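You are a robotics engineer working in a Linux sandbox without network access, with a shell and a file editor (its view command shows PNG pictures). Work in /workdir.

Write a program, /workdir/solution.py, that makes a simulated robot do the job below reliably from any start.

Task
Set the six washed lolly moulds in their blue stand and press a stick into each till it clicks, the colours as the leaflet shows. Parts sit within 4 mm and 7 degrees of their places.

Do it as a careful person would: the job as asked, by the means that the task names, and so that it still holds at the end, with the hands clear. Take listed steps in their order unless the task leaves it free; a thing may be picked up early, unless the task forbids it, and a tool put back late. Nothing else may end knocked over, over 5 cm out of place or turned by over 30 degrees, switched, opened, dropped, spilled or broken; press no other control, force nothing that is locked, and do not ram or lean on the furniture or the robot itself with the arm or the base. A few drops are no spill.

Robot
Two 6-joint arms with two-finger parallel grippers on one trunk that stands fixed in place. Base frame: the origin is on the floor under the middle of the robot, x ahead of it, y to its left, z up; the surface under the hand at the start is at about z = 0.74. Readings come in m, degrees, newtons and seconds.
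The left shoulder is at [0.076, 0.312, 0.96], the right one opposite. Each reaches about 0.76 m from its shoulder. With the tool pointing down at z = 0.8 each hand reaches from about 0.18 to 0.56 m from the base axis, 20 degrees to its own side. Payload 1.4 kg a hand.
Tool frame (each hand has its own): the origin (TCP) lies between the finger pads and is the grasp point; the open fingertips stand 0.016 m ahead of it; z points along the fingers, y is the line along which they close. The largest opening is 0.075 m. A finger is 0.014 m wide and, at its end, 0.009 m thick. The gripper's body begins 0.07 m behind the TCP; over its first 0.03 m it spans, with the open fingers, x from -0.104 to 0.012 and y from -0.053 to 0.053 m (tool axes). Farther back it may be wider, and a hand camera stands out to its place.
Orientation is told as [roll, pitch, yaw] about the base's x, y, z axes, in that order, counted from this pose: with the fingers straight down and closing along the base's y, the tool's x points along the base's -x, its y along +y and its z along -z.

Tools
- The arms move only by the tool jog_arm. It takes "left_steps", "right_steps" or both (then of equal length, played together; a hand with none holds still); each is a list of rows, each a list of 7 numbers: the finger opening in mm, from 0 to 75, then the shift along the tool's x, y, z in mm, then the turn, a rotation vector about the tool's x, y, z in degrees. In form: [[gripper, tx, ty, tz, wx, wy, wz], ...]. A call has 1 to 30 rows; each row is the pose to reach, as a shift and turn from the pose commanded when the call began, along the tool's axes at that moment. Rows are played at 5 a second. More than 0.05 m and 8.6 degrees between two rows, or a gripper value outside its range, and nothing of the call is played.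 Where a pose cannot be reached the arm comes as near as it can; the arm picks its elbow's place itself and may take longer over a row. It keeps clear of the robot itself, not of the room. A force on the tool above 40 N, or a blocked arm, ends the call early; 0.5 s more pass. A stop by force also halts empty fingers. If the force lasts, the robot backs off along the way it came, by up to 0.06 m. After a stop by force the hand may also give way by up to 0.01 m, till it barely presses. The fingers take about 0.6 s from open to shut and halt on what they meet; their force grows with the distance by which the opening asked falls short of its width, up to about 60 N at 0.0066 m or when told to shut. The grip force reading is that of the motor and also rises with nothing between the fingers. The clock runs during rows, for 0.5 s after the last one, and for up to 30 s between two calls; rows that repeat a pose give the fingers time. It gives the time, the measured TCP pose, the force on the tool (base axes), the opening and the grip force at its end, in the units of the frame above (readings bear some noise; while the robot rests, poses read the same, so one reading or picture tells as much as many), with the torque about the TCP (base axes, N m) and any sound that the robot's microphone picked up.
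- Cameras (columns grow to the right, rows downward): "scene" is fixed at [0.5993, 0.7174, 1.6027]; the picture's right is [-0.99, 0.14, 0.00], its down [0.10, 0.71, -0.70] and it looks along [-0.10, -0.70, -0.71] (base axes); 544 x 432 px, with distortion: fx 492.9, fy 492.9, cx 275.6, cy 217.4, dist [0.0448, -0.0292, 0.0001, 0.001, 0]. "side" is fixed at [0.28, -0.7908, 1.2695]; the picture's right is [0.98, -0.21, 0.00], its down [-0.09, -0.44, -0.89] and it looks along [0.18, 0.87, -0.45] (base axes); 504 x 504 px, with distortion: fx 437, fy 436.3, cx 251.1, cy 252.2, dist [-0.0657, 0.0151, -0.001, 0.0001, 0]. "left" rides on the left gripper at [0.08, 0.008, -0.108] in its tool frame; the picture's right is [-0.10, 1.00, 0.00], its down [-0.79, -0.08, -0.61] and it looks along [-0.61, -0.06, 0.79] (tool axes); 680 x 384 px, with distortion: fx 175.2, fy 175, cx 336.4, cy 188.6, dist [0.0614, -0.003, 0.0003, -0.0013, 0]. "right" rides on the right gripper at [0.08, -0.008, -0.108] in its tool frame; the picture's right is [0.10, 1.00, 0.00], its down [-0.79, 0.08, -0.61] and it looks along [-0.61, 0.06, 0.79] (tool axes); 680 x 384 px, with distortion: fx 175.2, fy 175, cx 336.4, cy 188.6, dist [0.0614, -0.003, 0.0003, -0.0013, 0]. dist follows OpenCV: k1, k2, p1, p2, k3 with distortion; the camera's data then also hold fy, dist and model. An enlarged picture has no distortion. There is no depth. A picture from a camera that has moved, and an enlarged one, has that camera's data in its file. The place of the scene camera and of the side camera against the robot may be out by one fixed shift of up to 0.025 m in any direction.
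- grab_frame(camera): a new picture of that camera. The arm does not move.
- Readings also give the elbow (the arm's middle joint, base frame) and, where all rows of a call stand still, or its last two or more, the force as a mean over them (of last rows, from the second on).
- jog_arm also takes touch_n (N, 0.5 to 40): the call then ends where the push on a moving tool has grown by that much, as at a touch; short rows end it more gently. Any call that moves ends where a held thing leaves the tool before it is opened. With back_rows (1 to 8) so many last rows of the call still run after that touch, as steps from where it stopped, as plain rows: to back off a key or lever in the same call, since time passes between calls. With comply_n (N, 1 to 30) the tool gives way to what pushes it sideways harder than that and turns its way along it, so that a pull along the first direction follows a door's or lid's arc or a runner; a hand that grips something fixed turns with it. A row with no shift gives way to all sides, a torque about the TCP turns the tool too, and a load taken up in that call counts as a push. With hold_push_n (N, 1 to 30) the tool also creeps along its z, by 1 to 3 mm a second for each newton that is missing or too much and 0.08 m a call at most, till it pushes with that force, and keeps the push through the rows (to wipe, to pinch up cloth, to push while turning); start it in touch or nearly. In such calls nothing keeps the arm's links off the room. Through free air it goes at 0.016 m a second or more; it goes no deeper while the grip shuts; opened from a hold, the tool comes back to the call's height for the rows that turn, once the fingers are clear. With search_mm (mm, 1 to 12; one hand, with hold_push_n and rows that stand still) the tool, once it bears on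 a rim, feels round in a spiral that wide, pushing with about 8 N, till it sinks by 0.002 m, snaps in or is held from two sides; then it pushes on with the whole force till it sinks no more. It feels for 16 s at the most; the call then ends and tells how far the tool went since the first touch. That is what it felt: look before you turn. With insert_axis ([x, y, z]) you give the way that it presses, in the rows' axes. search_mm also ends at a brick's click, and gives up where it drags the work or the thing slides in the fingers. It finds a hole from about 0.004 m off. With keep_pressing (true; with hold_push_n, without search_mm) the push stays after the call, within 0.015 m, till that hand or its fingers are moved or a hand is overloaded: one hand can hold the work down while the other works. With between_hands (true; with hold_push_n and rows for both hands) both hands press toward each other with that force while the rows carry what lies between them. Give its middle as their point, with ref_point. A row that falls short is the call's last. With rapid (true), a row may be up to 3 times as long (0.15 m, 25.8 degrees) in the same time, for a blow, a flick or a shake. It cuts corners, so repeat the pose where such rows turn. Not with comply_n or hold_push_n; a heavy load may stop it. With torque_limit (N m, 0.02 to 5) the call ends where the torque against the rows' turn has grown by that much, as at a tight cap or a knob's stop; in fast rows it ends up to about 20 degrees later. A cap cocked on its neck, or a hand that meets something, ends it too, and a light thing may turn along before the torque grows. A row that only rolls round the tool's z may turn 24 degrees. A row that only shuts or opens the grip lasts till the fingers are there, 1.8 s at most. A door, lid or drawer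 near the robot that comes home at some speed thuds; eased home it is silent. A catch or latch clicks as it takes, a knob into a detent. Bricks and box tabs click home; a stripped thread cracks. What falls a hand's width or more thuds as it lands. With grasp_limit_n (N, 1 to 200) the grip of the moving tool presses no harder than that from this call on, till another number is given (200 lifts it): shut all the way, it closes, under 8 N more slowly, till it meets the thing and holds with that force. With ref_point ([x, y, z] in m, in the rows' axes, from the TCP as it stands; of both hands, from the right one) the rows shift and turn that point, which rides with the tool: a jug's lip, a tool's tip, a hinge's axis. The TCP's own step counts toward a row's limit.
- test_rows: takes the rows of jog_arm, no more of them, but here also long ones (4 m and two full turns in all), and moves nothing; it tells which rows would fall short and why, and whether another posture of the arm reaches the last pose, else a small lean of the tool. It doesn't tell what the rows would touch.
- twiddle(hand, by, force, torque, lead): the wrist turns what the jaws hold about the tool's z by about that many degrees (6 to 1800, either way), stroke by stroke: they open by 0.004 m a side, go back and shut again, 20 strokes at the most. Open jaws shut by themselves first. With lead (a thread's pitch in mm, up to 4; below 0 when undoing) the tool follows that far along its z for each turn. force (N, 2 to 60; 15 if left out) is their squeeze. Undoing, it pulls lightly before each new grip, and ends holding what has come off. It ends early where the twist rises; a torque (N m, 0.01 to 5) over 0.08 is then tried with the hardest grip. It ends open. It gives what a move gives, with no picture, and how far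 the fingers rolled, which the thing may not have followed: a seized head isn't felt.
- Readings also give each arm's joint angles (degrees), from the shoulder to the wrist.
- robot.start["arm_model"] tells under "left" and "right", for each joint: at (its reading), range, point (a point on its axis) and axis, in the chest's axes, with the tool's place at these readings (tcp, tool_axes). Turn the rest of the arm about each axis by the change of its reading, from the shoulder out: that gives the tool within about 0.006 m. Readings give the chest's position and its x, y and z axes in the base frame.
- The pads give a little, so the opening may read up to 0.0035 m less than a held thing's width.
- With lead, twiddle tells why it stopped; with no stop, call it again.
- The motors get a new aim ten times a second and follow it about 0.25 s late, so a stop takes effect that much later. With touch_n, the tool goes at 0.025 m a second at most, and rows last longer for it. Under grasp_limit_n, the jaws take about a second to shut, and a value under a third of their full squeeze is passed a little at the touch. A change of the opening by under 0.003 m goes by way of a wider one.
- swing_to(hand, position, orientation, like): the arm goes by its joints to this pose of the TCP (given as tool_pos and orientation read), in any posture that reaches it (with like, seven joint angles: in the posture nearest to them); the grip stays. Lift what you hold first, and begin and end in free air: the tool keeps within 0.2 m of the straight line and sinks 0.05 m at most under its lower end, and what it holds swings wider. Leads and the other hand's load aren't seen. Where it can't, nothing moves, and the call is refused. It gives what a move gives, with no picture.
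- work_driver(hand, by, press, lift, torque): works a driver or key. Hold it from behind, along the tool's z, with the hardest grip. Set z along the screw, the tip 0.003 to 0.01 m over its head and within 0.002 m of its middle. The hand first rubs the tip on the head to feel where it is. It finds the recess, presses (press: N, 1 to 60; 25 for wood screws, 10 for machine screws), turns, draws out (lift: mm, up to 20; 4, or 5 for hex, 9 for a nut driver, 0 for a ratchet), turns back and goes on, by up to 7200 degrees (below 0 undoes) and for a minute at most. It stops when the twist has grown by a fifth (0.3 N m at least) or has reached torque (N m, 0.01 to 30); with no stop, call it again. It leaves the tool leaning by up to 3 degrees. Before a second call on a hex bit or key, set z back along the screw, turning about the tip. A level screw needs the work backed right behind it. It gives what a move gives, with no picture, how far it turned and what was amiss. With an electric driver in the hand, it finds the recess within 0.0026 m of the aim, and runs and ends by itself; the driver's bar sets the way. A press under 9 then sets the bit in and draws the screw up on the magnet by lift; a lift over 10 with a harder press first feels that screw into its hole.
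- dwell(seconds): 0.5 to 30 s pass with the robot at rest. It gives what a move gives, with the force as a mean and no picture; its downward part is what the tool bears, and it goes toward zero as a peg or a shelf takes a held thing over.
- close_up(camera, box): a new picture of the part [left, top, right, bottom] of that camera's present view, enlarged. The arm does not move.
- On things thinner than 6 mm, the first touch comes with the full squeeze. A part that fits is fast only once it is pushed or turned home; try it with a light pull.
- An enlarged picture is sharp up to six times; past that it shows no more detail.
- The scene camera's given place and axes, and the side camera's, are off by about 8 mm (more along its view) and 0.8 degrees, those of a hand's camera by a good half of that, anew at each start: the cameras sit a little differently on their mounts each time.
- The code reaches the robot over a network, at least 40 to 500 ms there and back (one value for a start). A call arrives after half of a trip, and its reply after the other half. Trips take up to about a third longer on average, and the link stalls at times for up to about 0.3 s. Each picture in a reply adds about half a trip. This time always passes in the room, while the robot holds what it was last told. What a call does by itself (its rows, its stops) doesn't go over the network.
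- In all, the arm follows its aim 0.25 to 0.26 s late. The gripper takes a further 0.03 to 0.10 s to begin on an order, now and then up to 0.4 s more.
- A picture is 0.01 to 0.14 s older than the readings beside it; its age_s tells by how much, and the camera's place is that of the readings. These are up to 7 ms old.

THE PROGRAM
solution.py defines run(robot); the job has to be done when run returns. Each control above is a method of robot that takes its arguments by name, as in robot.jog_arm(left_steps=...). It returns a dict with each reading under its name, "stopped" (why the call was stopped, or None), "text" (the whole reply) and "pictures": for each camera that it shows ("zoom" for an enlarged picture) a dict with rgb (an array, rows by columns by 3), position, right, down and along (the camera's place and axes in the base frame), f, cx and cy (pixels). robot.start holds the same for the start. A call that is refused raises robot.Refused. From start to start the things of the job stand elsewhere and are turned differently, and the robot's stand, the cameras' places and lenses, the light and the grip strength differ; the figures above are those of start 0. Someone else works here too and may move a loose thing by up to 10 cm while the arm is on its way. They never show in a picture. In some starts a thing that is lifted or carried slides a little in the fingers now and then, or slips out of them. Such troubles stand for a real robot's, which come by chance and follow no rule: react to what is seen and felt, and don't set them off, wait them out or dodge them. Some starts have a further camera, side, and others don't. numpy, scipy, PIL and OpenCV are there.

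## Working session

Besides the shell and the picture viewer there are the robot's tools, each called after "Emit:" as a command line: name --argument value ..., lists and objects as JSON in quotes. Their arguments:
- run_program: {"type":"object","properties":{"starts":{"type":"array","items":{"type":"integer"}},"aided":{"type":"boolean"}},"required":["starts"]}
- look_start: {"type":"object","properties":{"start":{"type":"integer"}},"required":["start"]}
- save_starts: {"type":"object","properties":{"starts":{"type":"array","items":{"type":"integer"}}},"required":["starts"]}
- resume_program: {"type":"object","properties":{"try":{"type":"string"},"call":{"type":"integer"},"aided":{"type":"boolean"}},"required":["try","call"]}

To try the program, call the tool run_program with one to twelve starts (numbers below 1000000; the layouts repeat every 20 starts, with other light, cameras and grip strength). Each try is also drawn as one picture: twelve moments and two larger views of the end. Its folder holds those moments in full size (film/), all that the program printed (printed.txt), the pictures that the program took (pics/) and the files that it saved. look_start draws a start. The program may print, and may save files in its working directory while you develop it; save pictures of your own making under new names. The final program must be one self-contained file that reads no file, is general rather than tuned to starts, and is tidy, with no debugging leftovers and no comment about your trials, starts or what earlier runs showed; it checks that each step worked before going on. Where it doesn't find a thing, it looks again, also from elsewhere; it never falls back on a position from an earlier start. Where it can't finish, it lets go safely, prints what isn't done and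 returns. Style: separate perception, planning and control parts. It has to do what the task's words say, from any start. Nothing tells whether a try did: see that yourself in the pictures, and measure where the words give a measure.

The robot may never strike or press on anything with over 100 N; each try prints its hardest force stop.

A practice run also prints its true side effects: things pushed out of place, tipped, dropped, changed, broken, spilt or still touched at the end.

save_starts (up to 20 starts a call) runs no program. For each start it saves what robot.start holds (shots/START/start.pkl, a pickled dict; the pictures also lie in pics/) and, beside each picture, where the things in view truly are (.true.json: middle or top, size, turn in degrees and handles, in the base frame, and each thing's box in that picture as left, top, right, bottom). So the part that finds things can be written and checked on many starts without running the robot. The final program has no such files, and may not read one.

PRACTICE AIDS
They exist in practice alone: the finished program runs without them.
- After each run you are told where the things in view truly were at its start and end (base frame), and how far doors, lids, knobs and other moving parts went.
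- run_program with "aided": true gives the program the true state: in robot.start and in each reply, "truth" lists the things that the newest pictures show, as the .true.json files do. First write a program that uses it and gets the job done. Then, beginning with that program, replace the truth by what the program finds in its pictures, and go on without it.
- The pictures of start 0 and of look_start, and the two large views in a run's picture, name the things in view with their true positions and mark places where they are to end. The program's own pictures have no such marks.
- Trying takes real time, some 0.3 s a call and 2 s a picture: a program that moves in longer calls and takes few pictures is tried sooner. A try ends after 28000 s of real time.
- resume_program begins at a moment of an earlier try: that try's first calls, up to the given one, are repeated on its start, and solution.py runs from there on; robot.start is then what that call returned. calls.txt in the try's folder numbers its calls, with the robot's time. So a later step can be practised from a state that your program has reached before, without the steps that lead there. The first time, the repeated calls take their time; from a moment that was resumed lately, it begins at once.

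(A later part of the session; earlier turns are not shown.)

View /workdir/view/scene_0.png

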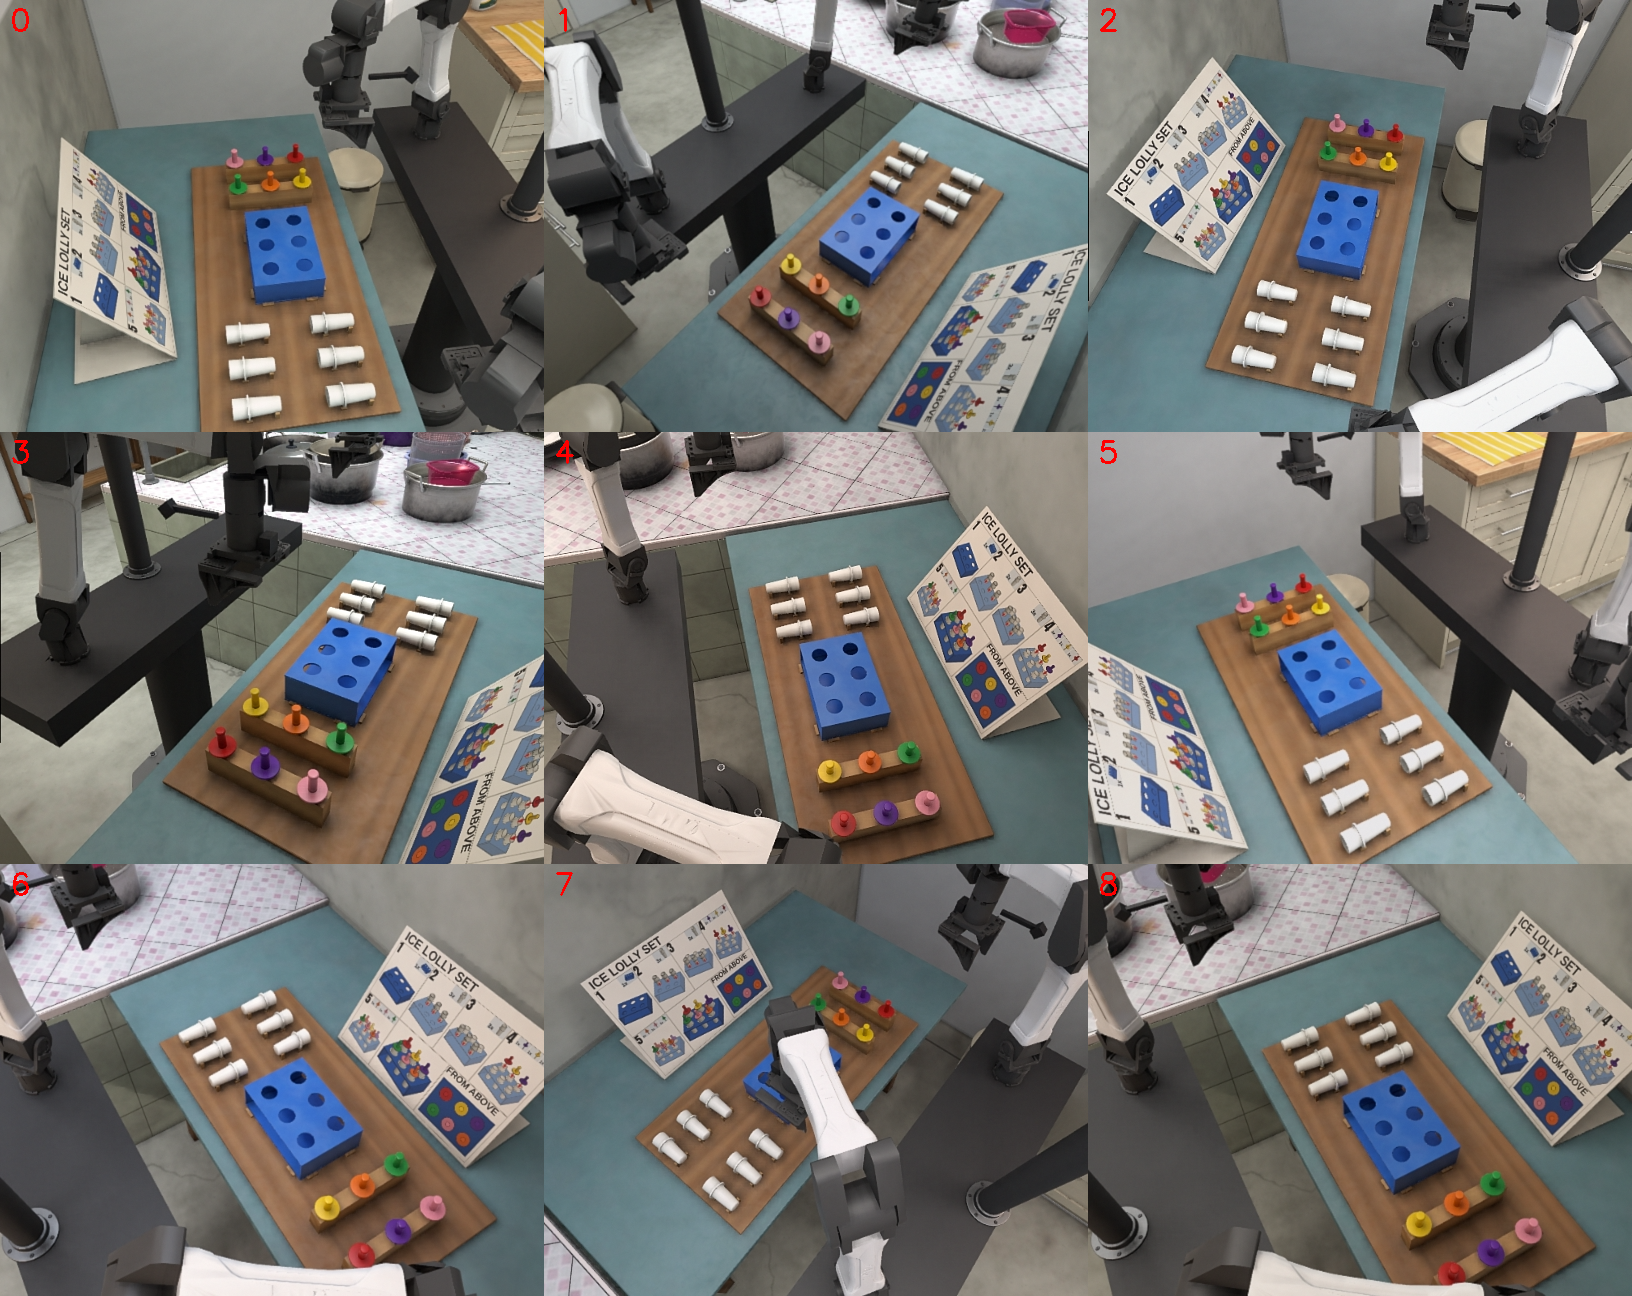

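View /workdir/view/scene_9.png

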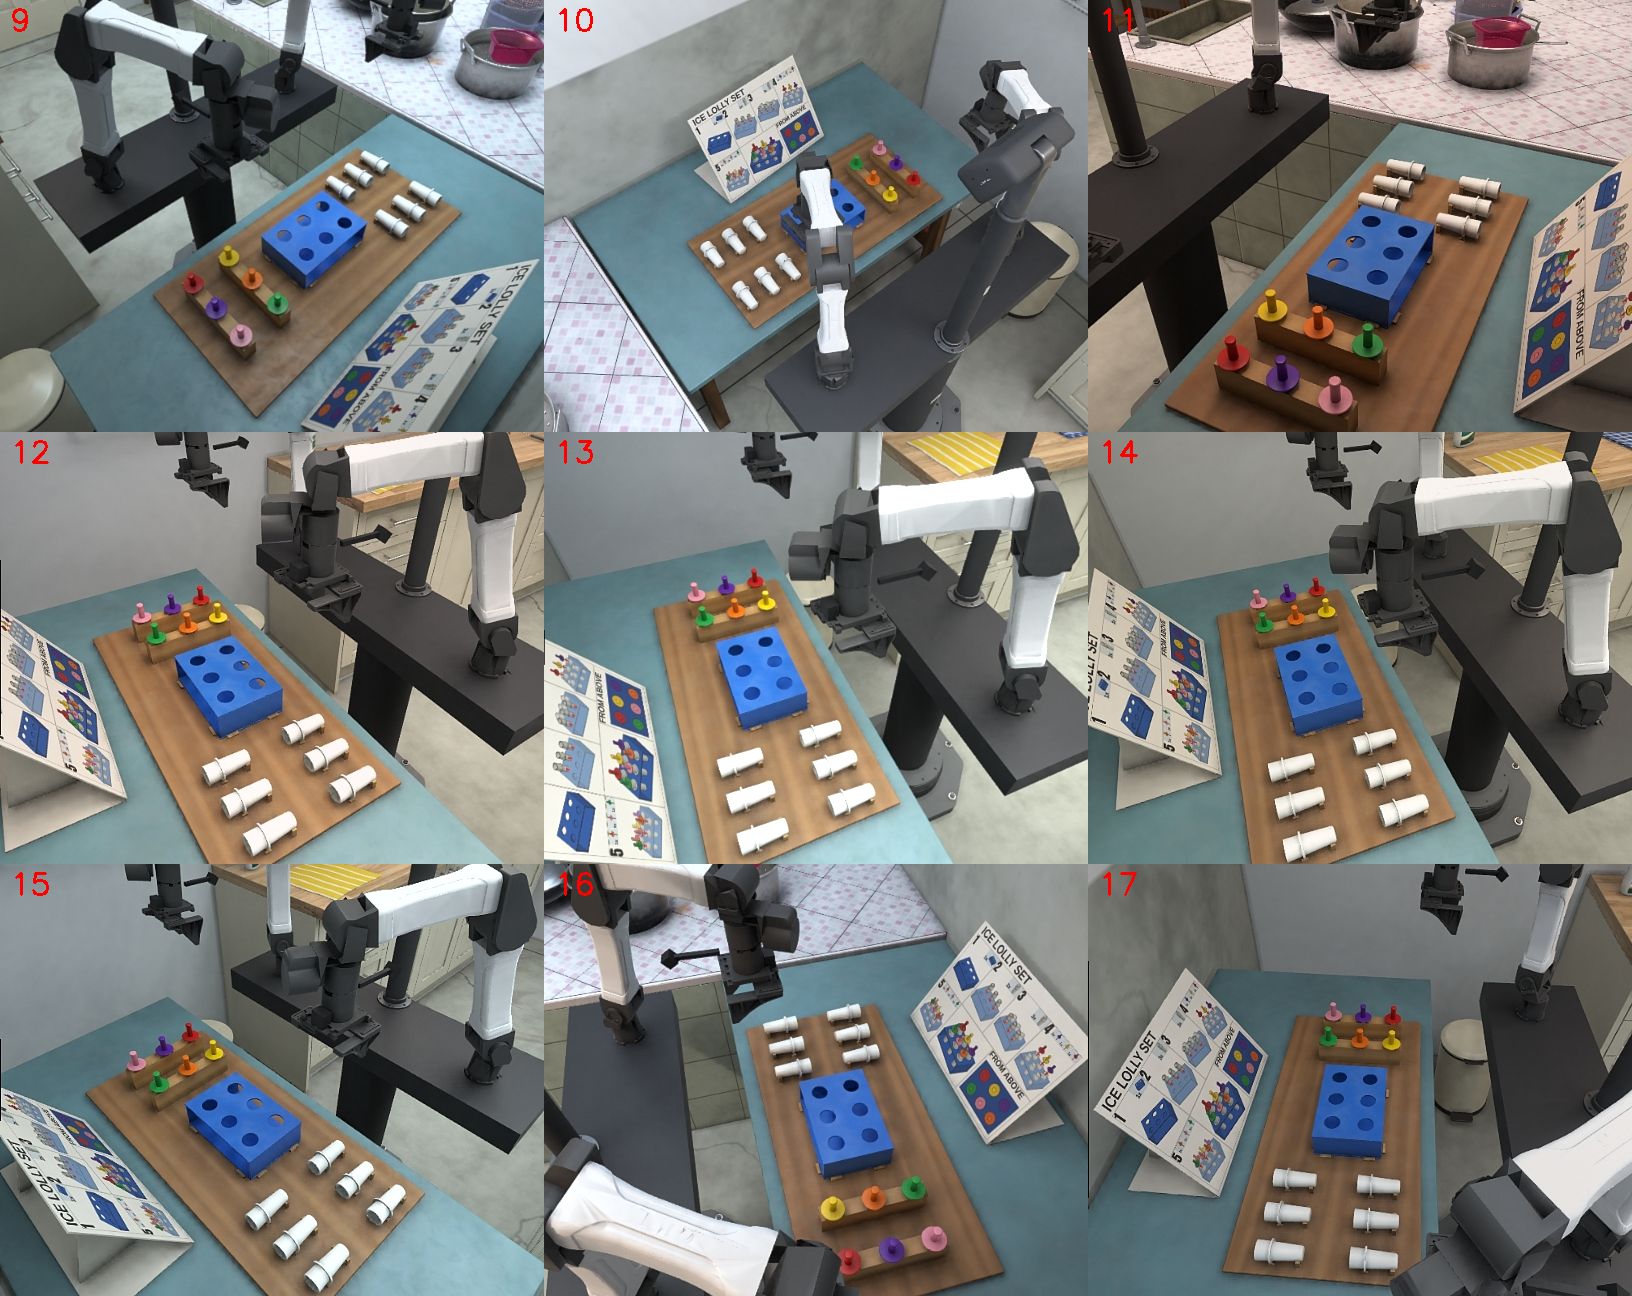

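```bash
cd /workdir; cat > solution.py <<'E'
import numpy as np, cv2, pickle
def proj(c,p):
    d=np.array(p)-c['position']
    return np.array([c['cx']+c['f']*d@c['right']/(d@c['along']), c['cy']+c['f']*d@c['down']/(d@c['along'])])
def run(robot):
    print([a for a in dir(robot) if not a.startswith('_')])
    print(robot.start.keys())
    P=robot.start['pictures']
    for cam in ('scene','side'):
        c=P[cam]
        for name,p,r in (('leaf',[0.78,0,0.85],0.24),('leaf2',[0.74,-0.12,0.80],0.1),('mould',[0.413,0.175,0.771],0.07),('mould2',[0.583,0.325,0.771],0.07),('stand',[0.485,-0.01,0.783],0.15),('stick',[0.405,-0.31,0.81],0.07),('sticks',[0.485,-0.26,0.81],0.15)):
            u=proj(c,p); k=r*c['f']/((np.array(p)-c['position'])@c['along'])
            H,W=c['rgb'].shape[:2]
            box=[int(max(0,u[0]-k)),int(max(0,u[1]-k)),int(min(W,u[0]+k)),int(min(H,u[1]+k))]
            try:
                z=robot.close_up(camera=cam,box=box)
            except robot.Refused as e:
                print('refused',e); continue
            q=z['pictures']['zoom']
            print(cam,name,box,{a:(b if a!='rgb' else b.shape) for a,b in q.items()})
            cv2.imwrite(f'z_{cam}_{name}.png',q['rgb'][:,:,::-1])
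    print(z['text'])
E
```

```text
(no output)
```

Emit:
run_program --starts '[4]' --aided true

```text
start 4: the program ran to its end; ended at 8 s after 14 calls; force stops 0; side effects: none; picture: runs/002_start4/film.png
truly, at the start (base frame, m): lolly mould middle [0.583, 0.325, 0.771], turned -90.0 degrees; lolly mould middle [0.583, 0.25, 0.771], turned -90.0 degrees; lolly mould middle [0.583, 0.175, 0.771], turned -90.0 degrees; lolly mould middle [0.413, 0.325, 0.771], turned -90.0 degrees; lolly mould middle [0.413, 0.25, 0.771], turned -90.0 degrees; lolly mould middle [0.413, 0.175, 0.771], turned -90.0 degrees; lolly stick middle [0.405, -0.31, 0.802], turned -90.0 degrees; lolly stick middle [0.405, -0.21, 0.802], turned -90.0 degrees; lolly stick middle [0.485, -0.31, 0.802], turned -90.0 degrees; lolly stick middle [0.565, -0.21, 0.802], turned -90.0 degrees; lolly stick middle [0.565, -0.31, 0.802], turned -90.0 degrees; lolly stick middle [0.485, -0.21, 0.802], turned -90.0 degrees
truly, at the end (base frame, m): lolly mould middle [0.583, 0.325, 0.771], turned -90.0 degrees; lolly mould middle [0.583, 0.25, 0.771], turned -90.0 degrees; lolly mould middle [0.583, 0.175, 0.771], turned -90.0 degrees; lolly mould middle [0.413, 0.325, 0.771], turned -90.0 degrees; lolly mould middle [0.413, 0.25, 0.771], turned -90.0 degrees; lolly mould middle [0.413, 0.175, 0.771], turned -90.0 degrees; lolly stick middle [0.405, -0.31, 0.802], turned -90.0 degrees; lolly stick middle [0.405, -0.21, 0.802], turned -90.0 degrees; lolly stick middle [0.485, -0.31, 0.802], turned -90.0 degrees; lolly stick middle [0.565, -0.21, 0.802], turned -90.0 degrees; lolly stick middle [0.565, -0.31, 0.802], turned -90.0 degrees; lolly stick middle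 [0.485, -0.21, 0.802], turned -90.0 degrees
7957, -0.5717]), 'along': array([ 0.1393,  0.5545, -0.8204]), 'f': 2656.2, 'cx': 182.0, 'cy': -728.6, 'age_s': 0.036, 'rgb': (435, 544, 3)}
scene sticks [245, 271, 408, 432] {'position': array([ 0.3189, -0.5312,  1.6823]), 'right': array([ 0.9698, -0.2437,  0.    ]), 'down': array([-0.1999, -0.7957, -0.5717]), 'along': array([ 0.1393,  0.5545, -0.8204]), 'f': 1313.3, 'cx': 133.8, 'cy': -145.5, 'age_s': 0.034, 'rgb': (435, 544, 3)}
side leaf [0, 114, 209, 432] {'position': array([0.6378, 0.8395, 1.2741]), 'right': array([-0.9807,  0.1954,  0.    ]), 'down': array([ 0.0857,  0.4302, -0.8986]), 'along': array([-0.1756, -0.8813, -0.4387]), 'f': 928.0, 'cx': 404.6, 'cy': 218.2, 'age_s': 0.022, 'rgb': (504, 504, 3)}
side leaf2 [27, 207, 143, 322] {'position': array([0.6378, 0.8395, 1.2741]), 'right': array([-0.9807,  0.1954,  0.    ]), 'down': array([ 0.0857,  0.4302, -0.8986]), 'along': array([-0.1756, -0.8813, -0.4387]), 'f': 2544.6, 'cx': 966.4, 'cy': 198.1, 'age_s': 0.04, 'rgb': (504, 504, 3)}
side mould [265, 306, 364, 405] {'position': array([0.6378, 0.8395, 1.2741]), 'right': array([-0.9807,  0.1954,  0.    ]), 'down': array([ 0.0857,  0.4302, -0.8986]), 'along': array([-0.1756, -0.8813, -0.4387]), 'f': 2995.5, 'cx': -68.8, 'cy': -270.9, 'age_s': 0.035, 'rgb': (504, 504, 3)}
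side mould2 [149, 388, 271, 504] {'position': array([0.6378, 0.8395, 1.2741]), 'right': array([-0.9807,  0.1954,  0.    ]), 'down': array([ 0.0857,  0.4302, -0.8986]), 'along': array([-0.1756, -0.8813, -0.4387]), 'f': 2427.9, 'cx': 421.8, 'cy': -547.5, 'age_s': 0.036, 'rgb': (504, 504, 3)}
side stand [151, 199, 331, 380] {'position': array([0.6378, 0.8395, 1.2741]), 'right': array([-0.9807,  0.1954,  0.    ]), 'down': array([ 0.0857,  0.4302, -0.8986]), 'along': array([-0.1756, -0.8813, -0.4387]), 'f': 1650.0, 'cx': 280.1, 'cy': 147.7, 'age_s': 0.02, 'rgb': (504, 504, 3)}
side stick [219, 172, 286, 239] {'position': array([0.6378, 0.8395, 1.2741]), 'right': array([-0.9807,  0.1954,  0.    ]), 'down': array([ 0.0857,  0.4302, -0.8986]), 'along': array([-0.1756, -0.8813, -0.4387]), 'f': 4475.0, 'cx': 241.4, 'cy': 603.3, 'age_s': 0.049, 'rgb': (504, 504, 3)}
side sticks [144, 143, 293, 292] {'position': array([0.6378, 0.8395, 1.2741]), 'right': array([-0.9807,  0.1954,  0.    ]), 'down': array([ 0.0857,  0.4302, -0.8986]), 'along': array([-0.1756, -0.8813, -0.4387]), 'f': 2006.4, 'cx': 362.3, 'cy': 369.3, 'age_s': 0.02, 'rgb': (504, 504, 3)}
3.37 times; it has an f, cx and cy of its own
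```

```bash
cd /workdir; ls runs/002_start4 runs/002_start4/*/ | head -80; head -c 1200 runs/002_start4/printed.txt; cat runs/002_start4/calls.txt | head -5; cd runs/002_start4; python3 -c "
import cv2,numpy as np,glob
fs=sorted(glob.glob('z_scene*.png')+glob.glob('*/z_scene*.png'))
def mos(fs,o):
    g=[cv2.resize(cv2.imread(f),(544,435)) if 'scene' in f else cv2.imread(f) for f in fs]
    while len(g)%3: g.append(np.zeros_like(g[0]))
    cv2.imwrite(o,np.vstack([np.hstack(g[i:i+3]) for i in range(0,len(g),3)]))
mos(fs,'/workdir/view/a.png')
mos(sorted(glob.glob('z_side*.png')+glob.glob('*/z_side*.png')),'/workdir/view/b.png')
"
```

```text
runs/002_start4:
calls.txt
film
film.png
pics
printed.txt
solution.py
z_scene_leaf.png
z_scene_leaf2.png
z_scene_mould.png
z_scene_mould2.png
z_scene_stand.png
z_scene_stick.png
z_scene_sticks.png
z_side_leaf.png
z_side_leaf2.png
z_side_mould.png
z_side_mould2.png
z_side_stand.png
z_side_stick.png
z_side_sticks.png

runs/002_start4/film/:
00_0s.png
01_0s.png
02_0s.png
03_5s.png
04_5s.png
05_5s.png
06_5s.png
07_5s.png
08_5s.png
09_8s.png
10_8s.png
11_8s.png

runs/002_start4/pics/:
000_left.json
000_left.png
000_right.json
000_right.png
000_scene.json
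000_scene.png
000_side.json
000_side.png
001_zoom.json
001_zoom.png
002_zoom.json
002_zoom.png
003_zoom.json
003_zoom.png
004_zoom.json
004_zoom.png
005_zoom.json
005_zoom.png
006_zoom.json
006_zoom.png
007_zoom.json
007_zoom.png
008_zoom.json
008_zoom.png
009_zoom.json
009_zoom.png
010_zoom.json
010_zoom.png
012_zoom.json
012_zoom.png
013_zoom.json
013_zoom.png
014_zoom.json
014_zoom.png
015_zoom.json
015_zoom.png
['Refused', 'start']
dict_keys(['stopped', 'text', 'time_s', 'left_tool_pos', 'left_orientation', 'left_ft_force', 'left_moment', 'left_gripper_width', 'left_grip_force', 'left_joint angles', 'left_elbow', 'right_tool_pos', 'right_orientation', 'right_ft_force', 'right_moment', 'right_gripper_width', 'right_grip_force', 'right_joint angles', 'right_elbow', 'chest position', 'chest axes', 'truth', 'pictures', 'arm_model'])
scene leaf [311, 88, 533, 310] {'position': array([ 0.3189, -0.5312,  1.6823]), 'right': array([ 0.9698, -0.2437,  0.    ]), 'down': array([-0.1999, -0.7957, -0.5717]), 'along': array([ 0.1393,  0.5545, -0.8204]), 'f': 946.6, 'cx': 3.1, 'cy': 253.4, 'age_s': 0.019, 'rgb': (435, 544, 3)}
scene leaf2 [374, 214, 470, 309] {'position': array([ 0.3189, -0.5312,  1.6823]), 'right': array([ 0.9698, -0.2437,  0.    ]), 'down': array([-0.1999, -0.7957, -0.5717]), 'along': array([ 0.1393,  0.5545, -0.8204]), 'f': 2213.5, 'cx': -396.7, 'cy': 15.5, 'age_s': 0.047, 'rgb': (435, 544, 3)}
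scene mould [212, 163, 271, 221] {'position': array([ 0.3189, -0.5312,  1.6823]), 'right': array([ 0.9698, -0.2437,  0.    ]), 'down': array([-0.1999, -0.7957, -0.5717]), 'along': array([ 0.1391 0.3 s close_up
2 0.8 s close_up
3 1.4 s close_up
4 1.9 s close_up
5 2.4 s close_up
```

View /workdir/view/a.png

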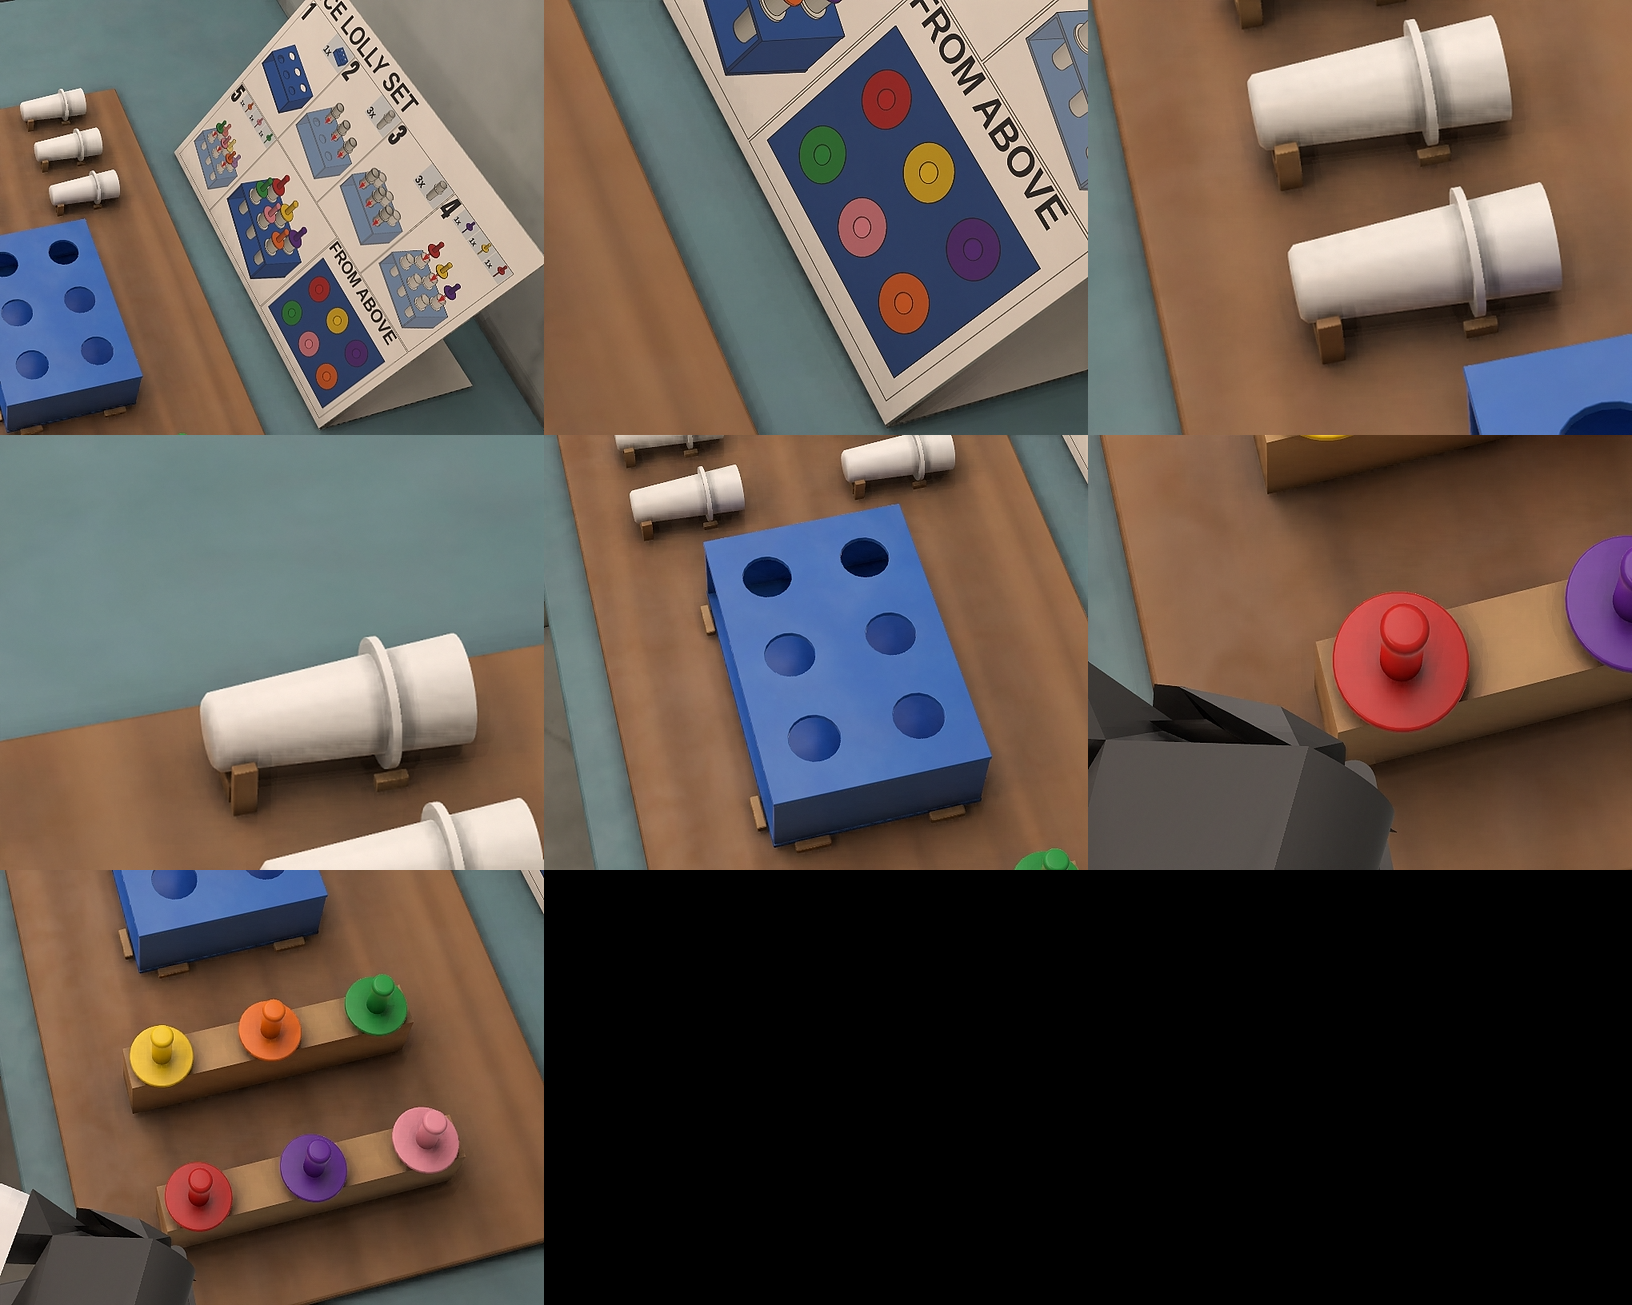

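View /workdir/view/b.png

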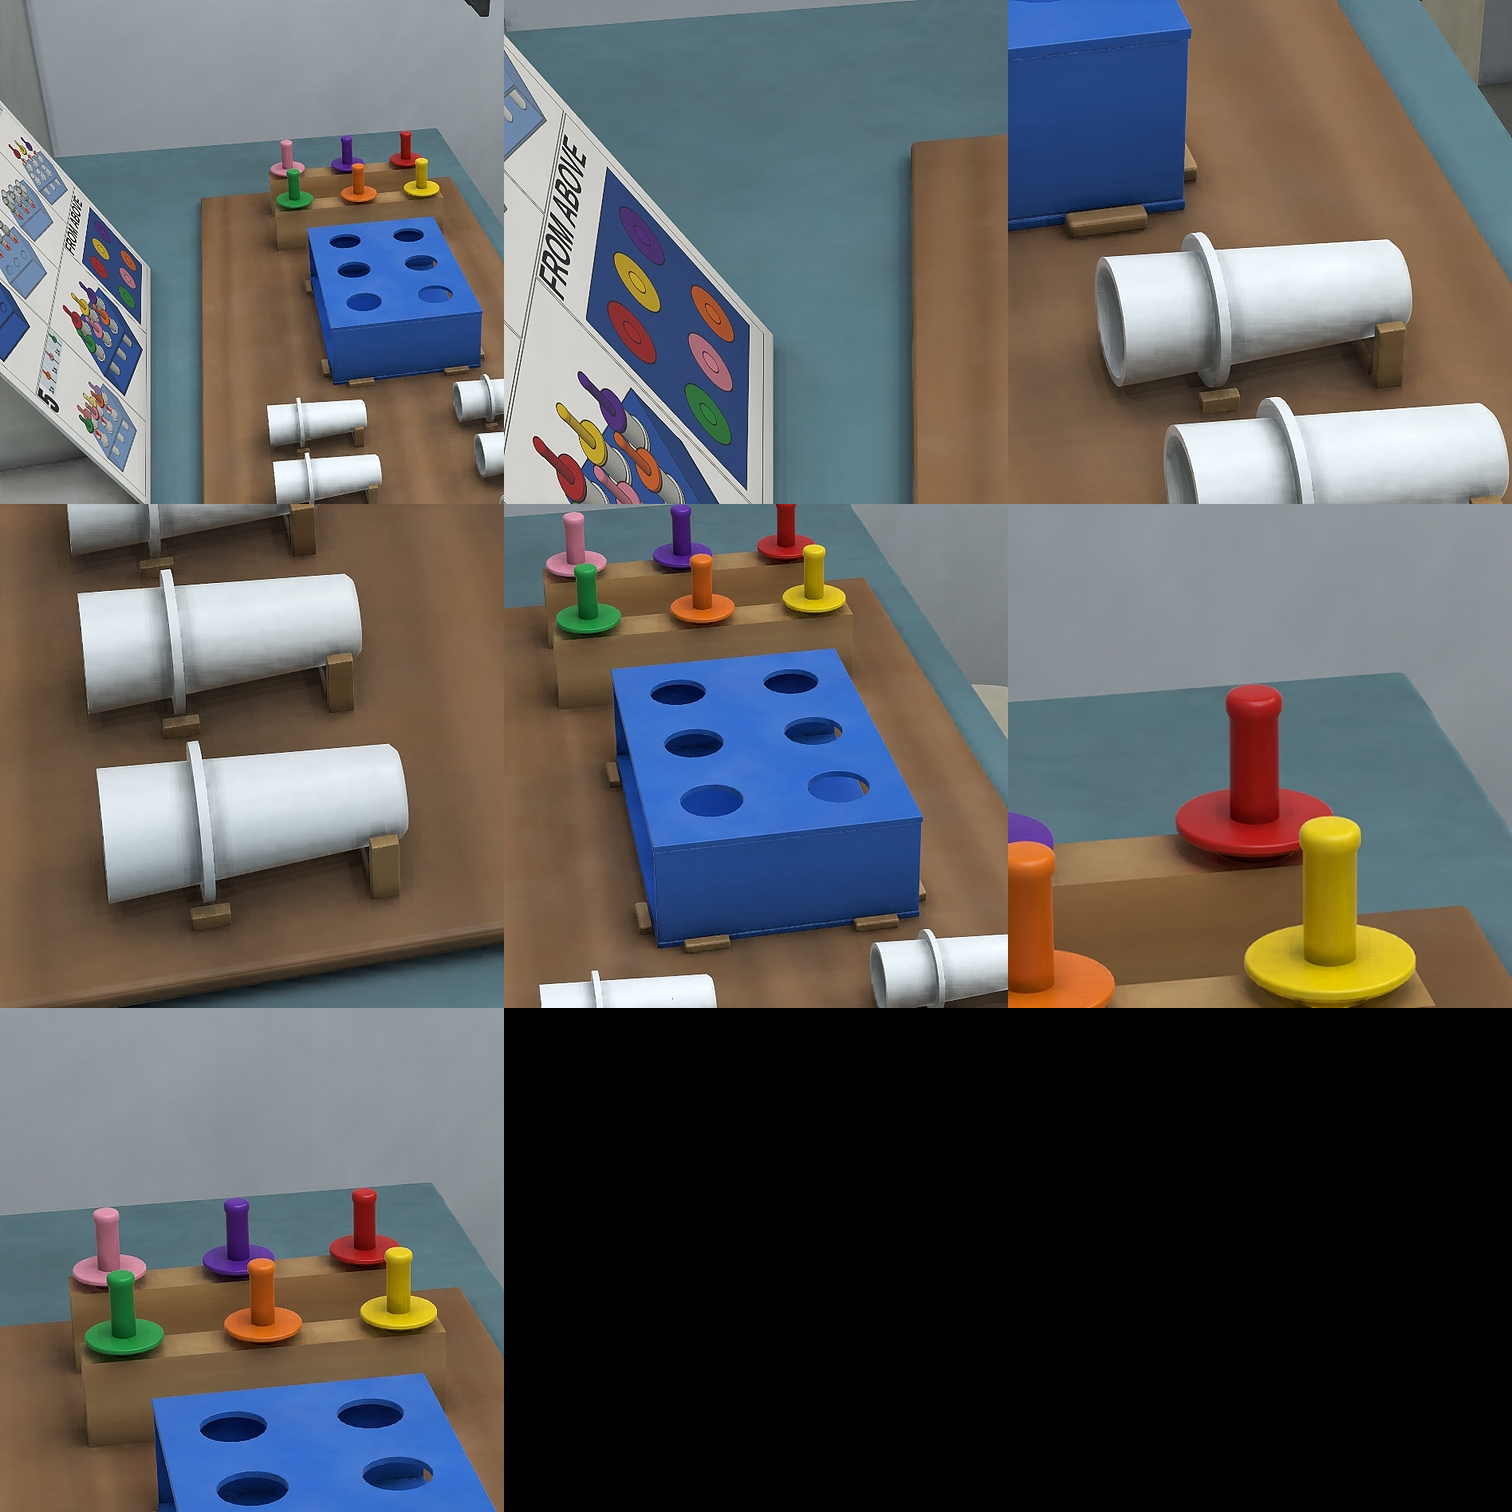

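```bash
cd /workdir; cat > dev/kin.py <<'E'
import numpy as np, pickle
from scipy.spatial.transform import Rotation as Rot
from scipy.optimize import least_squares
R0=np.diag([-1.,1,-1])
def ori2R(o): return Rot.from_euler('xyz',o,degrees=True).as_matrix()@R0
class Kin:
    def __init__(s,start,hand):
        m=start['arm_model'][hand]; C=np.array(start['chest axes']).T; c=np.array(start['chest position'])
        idx=[i for i,a in enumerate(m['axis']) if np.linalg.norm(a)>.5]
        s.idx=idx
        s.at=np.radians(np.array(m['at'])[idx]); s.rng=np.radians(np.array(m['range'])[idx])
        s.pt=np.array(m['point'])[idx]@C.T+c; s.ax=np.array(m['axis'])[idx]@C.T; s.ax/=np.linalg.norm(s.ax,axis=1)[:,None]
        s.p=C@m['tcp']+c; s.R=C@np.array(m['tool_axes']).T
        U,_,V=np.linalg.svd(s.R); s.R=U@V
    def fk(s,q,full=False):
        R=np.eye(3);t=np.zeros(3);P=[];A=[]
        for a,p,d in zip(s.ax,s.pt,q-s.at):
            P.append(R@p+t);A.append(R@a)
            r=Rot.from_rotvec(a*d).as_matrix(); t=t+R@(p-r@p); R=R@r
        if full: return R@s.p+t,R@s.R,np.array(P),np.array(A)
        return R@s.p+t,R@s.R
    def ik(s,p,R,q0=None,margin=0.0):
        q=(s.at if q0 is None else q0).copy()
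        for it in range(150):
            pp,RR,P,A=s.fk(q,True)
            e=np.r_[p-pp,0.2*Rot.from_matrix(R@RR.T).as_rotvec()]
            if np.linalg.norm(e)<1e-4: break
            J=np.vstack([np.cross(A,pp-P).T,0.2*A.T])
            dq=J.T@np.linalg.solve(J@J.T+1e-4*np.eye(6),e)
            dq*=min(1,0.3/np.abs(dq).max())
            q=np.clip(q+dq,s.rng[:,0]+margin,s.rng[:,1]-margin)
        return q,np.linalg.norm(e)
def tool(az,tilt,roll=0):
    return Rot.from_euler('z',az,degrees=True).as_matrix()@Rot.from_euler('y',-tilt,degrees=True).as_matrix()@R0@Rot.from_euler('z',roll,degrees=True).as_matrix()
if __name__=='__main__':
    st=pickle.load(open('shots/0/start.pkl','rb'))
    L=Kin(st,'left');Rr=Kin(st,'right')
    print(np.round(L.R-ori2R(st['left_orientation']),3))
    np.set_printoptions(precision=0,suppress=True,linewidth=200)
    def rng(K,p,az):
        ok=[t for t in range(-45,125,5) if K.ik(np.array(p),tool(az,t))[1]<1e-3]
        return (min(ok),max(ok)) if ok else None
    for x in (0.39,0.445,0.56,0.615):
        for y in (0.175,0.325):
            print('L pick',x,y,[rng(L,(x,y,z),0) for z in (0.771,0.87)])
    for x in (0.405,0.485,0.565):
        for y in (-0.21,-0.31):
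            print('R pick',x,y,[rng(Rr,(x,y,z),0) for z in (0.83,0.93)])
    for x in (0.45,0.52):
        for y in (-0.08,-0.01,0.06):
            az=np.degrees(np.arctan2(y+0.3,x-0.06))
            azl=np.degrees(np.arctan2(y-0.3,x-0.06))
            print('place',x,y,'R',round(az),[rng(Rr,(x,y,z),az) for z in (0.83,0.94)],'R0',[rng(Rr,(x,y,z),0) for z in (0.83,0.94)],'L',[rng(L,(x,y,z),azl) for z in (0.83,0.94)])
E
python3 dev/kin.py
```

```text
[[-0.     0.    -0.001]
 [ 0.     0.    -0.   ]
 [ 0.001 -0.    -0.   ]]
L pick 0.39 0.175 [(-30, 65), (-20, 80)]
L pick 0.39 0.325 [(-30, 60), (-20, 75)]
L pick 0.445 0.175 [(-20, 70), (-10, 80)]
L pick 0.445 0.325 [(-20, 65), (-15, 80)]
L pick 0.56 0.175 [(10, 80), (15, 90)]
L pick 0.56 0.325 [(5, 80), (10, 85)]
L pick 0.615 0.175 [(20, 90), (25, 95)]
L pick 0.615 0.325 [(20, 85), (20, 95)]
R pick 0.405 -0.21 [(-25, 70), (-10, 85)]
R pick 0.405 -0.31 [(-25, 70), (-10, 85)]
R pick 0.485 -0.21 [(-10, 80), (0, 90)]
R pick 0.485 -0.31 [(-10, 75), (0, 90)]
R pick 0.565 -0.21 [(10, 85), (20, 95)]
R pick 0.565 -0.31 [(10, 85), (15, 95)]
place 0.45 -0.08 R 29 [(-5, 80), (5, 90)] R0 [(-5, 80), (5, 90)] L [(15, 90), (25, 100)]
place 0.45 -0.01 R 37 [(5, 80), (15, 95)] R0 [(0, 85), (15, 95)] L [(5, 85), (15, 95)]
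place 0.45 0.06 R 43 [(15, 85), (25, 95)] R0 [(15, 90), (25, 95)] L [(-5, 80), (10, 90)]
place 0.52 -0.08 R 26 [(10, 85), (20, 95)] R0 [(10, 85), (20, 95)] L [(30, 95), (35, 105)]
place 0.52 -0.01 R 32 [(15, 90), (25, 100)] R0 [(20, 90), (30, 100)] L [(20, 90), (30, 100)]
place 0.52 0.06 R 38 [(25, 95), (35, 100)] R0 [(30, 95), (40, 100)] L [(10, 85), (20, 95)]
```

```bash
cd /workdir; cat > dev/base.py <<'E'
import numpy as np, cv2, pickle, time
from scipy.spatial.transform import Rotation as Rot
np.set_printoptions(precision=4,suppress=True,linewidth=200)
R0=np.diag([-1.,1,-1])
def ori2R(o): return Rot.from_euler('xyz',o,degrees=True).as_matrix()@R0
def R2ori(R): return Rot.from_matrix(R@R0).as_euler('xyz',degrees=True)
def tool(az,tilt,roll=0):
    return Rot.from_euler('z',az,degrees=True).as_matrix()@Rot.from_euler('y',-tilt,degrees=True).as_matrix()@R0@Rot.from_euler('z',roll,degrees=True).as_matrix()
class Bot:
    def __init__(s,robot):
        s.r=robot; s.last=robot.start; s.log=[('start',{},robot.start)]
        s.cmd={h:s.pose(h) for h in('left','right')}; s.g={'left':75,'right':75}
    def call(s,name,**k):
        t=time.time(); r=getattr(s.r,name)(**k); s.log.append((name,k,r)); s.dt=time.time()-t
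        if 'left_tool_pos' in r: s.last=r
        return r
    def pose(s,h): return np.array(s.last[h+'_tool_pos']),ori2R(s.last[h+'_orientation'])
    def rep(s,h,tag=''):
        p,R=s.pose(h); cp,cR=s.cmd[h]; r=s.last
        print(len(s.log)-1,tag,h,'t',r['time_s'],'p',p,'err mm',np.round((p-cp)*1e3,1),'deg',np.round(Rot.from_matrix(R@cR.T).as_rotvec(degrees=True),1),'F',r[h+'_ft_force'],'w',r[h+'_gripper_width'],r[h+'_grip_force'],r['stopped'],list(r.get('pictures',{})),round(s.dt,1))
    def move(s,h,p,R,g=None,step=0.025,hold=0,**k):
        cp,cR=s.cmd[h]; p=np.array(p,float)
        if g is not None: s.g[h]=g
        d=cR.T@(p-cp); w=Rot.from_matrix(cR.T@R).as_rotvec(degrees=True)
        n=int(max(1,np.ceil(np.linalg.norm(d)/step),np.ceil(np.linalg.norm(w)/7)))
        rows=[[s.g[h],*map(float,d*1e3*min(i,n)/n),*map(float,w*min(i,n)/n)] for i in range(1,n+1+hold)]
        s.call('jog_arm',**{h+'_steps':rows},**k); s.cmd[h]=(p,R); s.rep(h,'move')
    def swing(s,h,p,R,**k):
        s.call('swing_to',hand=h,position=[float(x) for x in p],orientation=[float(x) for x in R2ori(R)],**k); s.cmd[h]=(np.array(p,float),R); s.rep(h,'swing')
    def zoom(s,cam,box):
        r=s.call('close_up',camera=cam,box=[int(b) for b in box]); return r['pictures']['zoom']
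    def save(s): pickle.dump(s.log,open('log.pkl','wb'))
E
cat > dev/e1.py <<'E'
def run(robot):
    b=Bot(robot)
    try:
        b.move('right',[0.40,-0.15,0.98],tool(20,35)); print(b.last['text'])
        b.zoom('right',[170,60,510,252]); print(b.log[-1][2]['text'], b.dt)
        b.move('right',[0.45,-0.08,0.90],tool(28,35))
        b.zoom('right',[170,60,510,252])
        b.move('right',[0.45,-0.08,0.86],tool(28,35))
        b.zoom('right',[230,110,450,234])
        for i in range(1,7): b.move('right',[0.45,-0.08+0.002*i,0.86],tool(28,35))
        for i in range(1,7): b.move('right',[0.45,-0.068,0.86+0.002*i],tool(28,35))
        for i in range(1,7): b.move('right',[0.45+0.002*i,-0.068,0.872],tool(28,35))
        b.call('dwell',seconds=2); b.rep('right','dwell')
        b.move('right',[0.52,0.06,0.94],tool(38,38))
        b.zoom('right',[170,60,510,252])
        b.move('right',[0.52,0.06,0.86],tool(38,38))
        b.zoom('right',[170,60,510,252])
        b.swing('right',[0.45,-0.21,0.95],tool(0,30))
        b.move('right',[0.485,-0.21,0.90],tool(0,30))
        b.zoom('right',[170,60,510,252])
        b.move('left',[0.40,0.25,0.90],tool(0,30))
        b.zoom('left',[170,60,510,252])
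        b.move('left',[0.40,0.25,0.83],tool(0,30),g=55)
        b.zoom('left',[170,60,510,252])
        b.move('left',[0.575,0.25,0.84],tool(0,30))
        b.zoom('left',[170,60,510,252])
        b.move('left',[0.50,0.1,0.95],tool(-25,40))
        b.zoom('left',[170,130,510,322])
        b.call('grab_frame',camera='left'); print(b.dt, b.log[-1][2].keys())
    finally: b.save()
E
cat dev/base.py dev/e1.py > solution.py
```

```text
(no output)
```

Emit:
run_program --starts '[4]' --aided true

```text
start 4: the program ran to its end; ended at 51 s after 41 calls; force stops 0; side effects: none; picture: runs/003_start4/film.png
truly, at the start (base frame, m): lolly mould middle [0.583, 0.325, 0.771], turned -90.0 degrees; lolly mould middle [0.583, 0.25, 0.771], turned -90.0 degrees; lolly mould middle [0.583, 0.175, 0.771], turned -90.0 degrees; lolly mould middle [0.413, 0.325, 0.771], turned -90.0 degrees; lolly mould middle [0.413, 0.25, 0.771], turned -90.0 degrees; lolly mould middle [0.413, 0.175, 0.771], turned -90.0 degrees; lolly stick middle [0.405, -0.31, 0.802], turned -90.0 degrees; lolly stick middle [0.405, -0.21, 0.802], turned -90.0 degrees; lolly stick middle [0.485, -0.31, 0.802], turned -90.0 degrees; lolly stick middle [0.565, -0.21, 0.802], turned -90.0 degrees; lolly stick middle [0.565, -0.31, 0.802], turned -90.0 degrees; lolly stick middle [0.485, -0.21, 0.802], turned -90.0 degrees
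truly, at the end (base frame, m): lolly mould middle [0.583, 0.325, 0.771], turned -90.0 degrees; lolly mould middle [0.583, 0.25, 0.771], turned -90.0 degrees; lolly mould middle [0.583, 0.175, 0.771], turned -90.0 degrees; lolly mould middle [0.413, 0.325, 0.771], turned -90.0 degrees; lolly mould middle [0.413, 0.25, 0.771], turned -90.0 degrees; lolly mould middle [0.413, 0.175, 0.771], turned -90.0 degrees; lolly stick middle [0.405, -0.31, 0.802], turned -90.0 degrees; lolly stick middle [0.405, -0.21, 0.802], turned -90.0 degrees; lolly stick middle [0.485, -0.31, 0.802], turned -90.0 degrees; lolly stick middle [0.565, -0.21, 0.802], turned -90.0 degrees; lolly stick middle [0.565, -0.31, 0.802], turned -90.0 degrees; lolly stick middle [0.485, -0.21, 0.802], turned -90.0 degrees; mould stand middle [0.485, -0.01, 0.783], turned -90.0 degrees; wooden draining board middle [0.505, -0.01, 0.771], turned -90.0 degrees; ice lolly leaflet middle [0.832, 0.023, 0.873], turned -87.0 degrees
7 -0.067   0.8663] err mm [-0.3  1.  -1.7] deg [ 0.  -0.   0.2] F [0.5, -0.7, -2.0] w 0.075 0.0 None [] 0.9
17 move right t 20.0 p [ 0.4496 -0.0673  0.8675] err mm [-0.4  0.7 -2.5] deg [ 0.  -0.   0.2] F [-0.2, -0.1, -2.7] w 0.075 0.1 None [] 0.9
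18 move right t 21.1 p [ 0.45   -0.067   0.8706] err mm [ 0.   1.  -1.4] deg [ 0.  -0.   0.2] F [5.1, 2.8, -1.8] w 0.075 0.0 None [] 0.9
19 move right t 22.1 p [ 0.4522 -0.0673  0.8723] err mm [0.2 0.7 0.3] deg [ 0.1 -0.3  0.1] F [-4.4, -2.9, 0.0] w 0.075 0.0 None [] 0.9
20 move right t 23.2 p [ 0.4542 -0.067   0.8728] err mm [0.2 1.  0.8] deg [ 0.1 -0.3  0. ] F [-2.5, -0.1, -0.2] w 0.075 0.1 None [] 1.5
21 move right t 24.2 p [ 0.4565 -0.0667  0.8738] err mm [0.5 1.3 1.8] deg [ 0.2 -0.4 -0.1] F [-5.0, -2.6, -0.8] w 0.075 0.1 None [] 0.9
22 move right t 25.3 p [ 0.4586 -0.0668  0.873 ] err mm [0.6 1.2 1. ] deg [ 0.1 -0.3 -0.2] F [-6.6, -3.4, 0.1] w 0.075 0.1 None [] 1.0
23 move right t 26.4 p [ 0.4601 -0.0675  0.8735] err mm [0.1 0.5 1.5] deg [ 0.1 -0.4 -0.4] F [-5.0, -1.0, 0.3] w 0.075 0.1 None [] 0.9
24 move right t 27.4 p [ 0.4618 -0.0677  0.8723] err mm [-0.2  0.3  0.3] deg [ 0.1 -0.3 -0.4] F [-5.4, -2.2, -0.1] w 0.075 0.1 None [] 0.9
25 dwell right t 30.2 p [ 0.4619 -0.0677  0.8723] err mm [-0.1  0.3  0.3] deg [ 0.1 -0.3 -0.4] F [-4.5, -1.5, 0.0] w 0.075 0.1 None [] 3.6
26 move right t 32.6 p [0.5207 0.0611 0.941 ] err mm [0.7 1.1 1. ] deg [ 0.2 -0.2 -0.3] F [-9.7, -9.0, -2.1] w 0.075 0.1 None [] 2.8
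28 move right t 34.7 p [0.5197 0.0597 0.8626] err mm [-0.3 -0.3  2.6] deg [-0.  -0.  -0.4] F [0.8, 0.8, 1.3] w 0.075 0.1 None [] 2.1
30 swing right t 36.7 p [ 0.4512 -0.2094  0.9494] err mm [ 1.2  0.6 -0.6] deg [ 0.  -0.2  0.3] F [4.7, 1.2, 0.8] w 0.075 0.0 None [] 1.5
31 move right t 38.2 p [ 0.4837 -0.2097  0.9011] err mm [-1.3  0.3  1.1] deg [-0.1  0.1 -0. ] F [-6.1, -0.9, -0.3] w 0.075 0.1 None [] 1.5
33 move left t 42.0 p [0.398  0.2507 0.9035] err mm [-2.   0.7  3.5] deg [-0.3  0.1 -0.2] F [-0.2, -0.2, 0.9] w 0.0747 0.0 None [] 2.7
35 move left t 44.0 p [0.3987 0.2501 0.8327] err mm [-1.3  0.1  2.7] deg [-0.1  0.  -0.2] F [-0.9, -0.6, 4.2] w 0.0549 0.0 None [] 1.3
37 move left t 46.9 p [0.5749 0.249  0.8407] err mm [-0.1 -1.   0.7] deg [-0.1 -0.4  0.2] F [-9.3, 0.7, 0.8] w 0.0549 0.0 None [] 2.0
39 move left t 50.1 p [0.5015 0.0999 0.9492] err mm [ 1.5 -0.1 -0.8] deg [-0.2 -0.   0.5] F [3.1, -1.1, -0.2] w 0.0549 0.0 None [] 2.5
1.4286155700683594 dict_keys(['stopped', 'text', 'taken', 'truth', 'pictures'])
```

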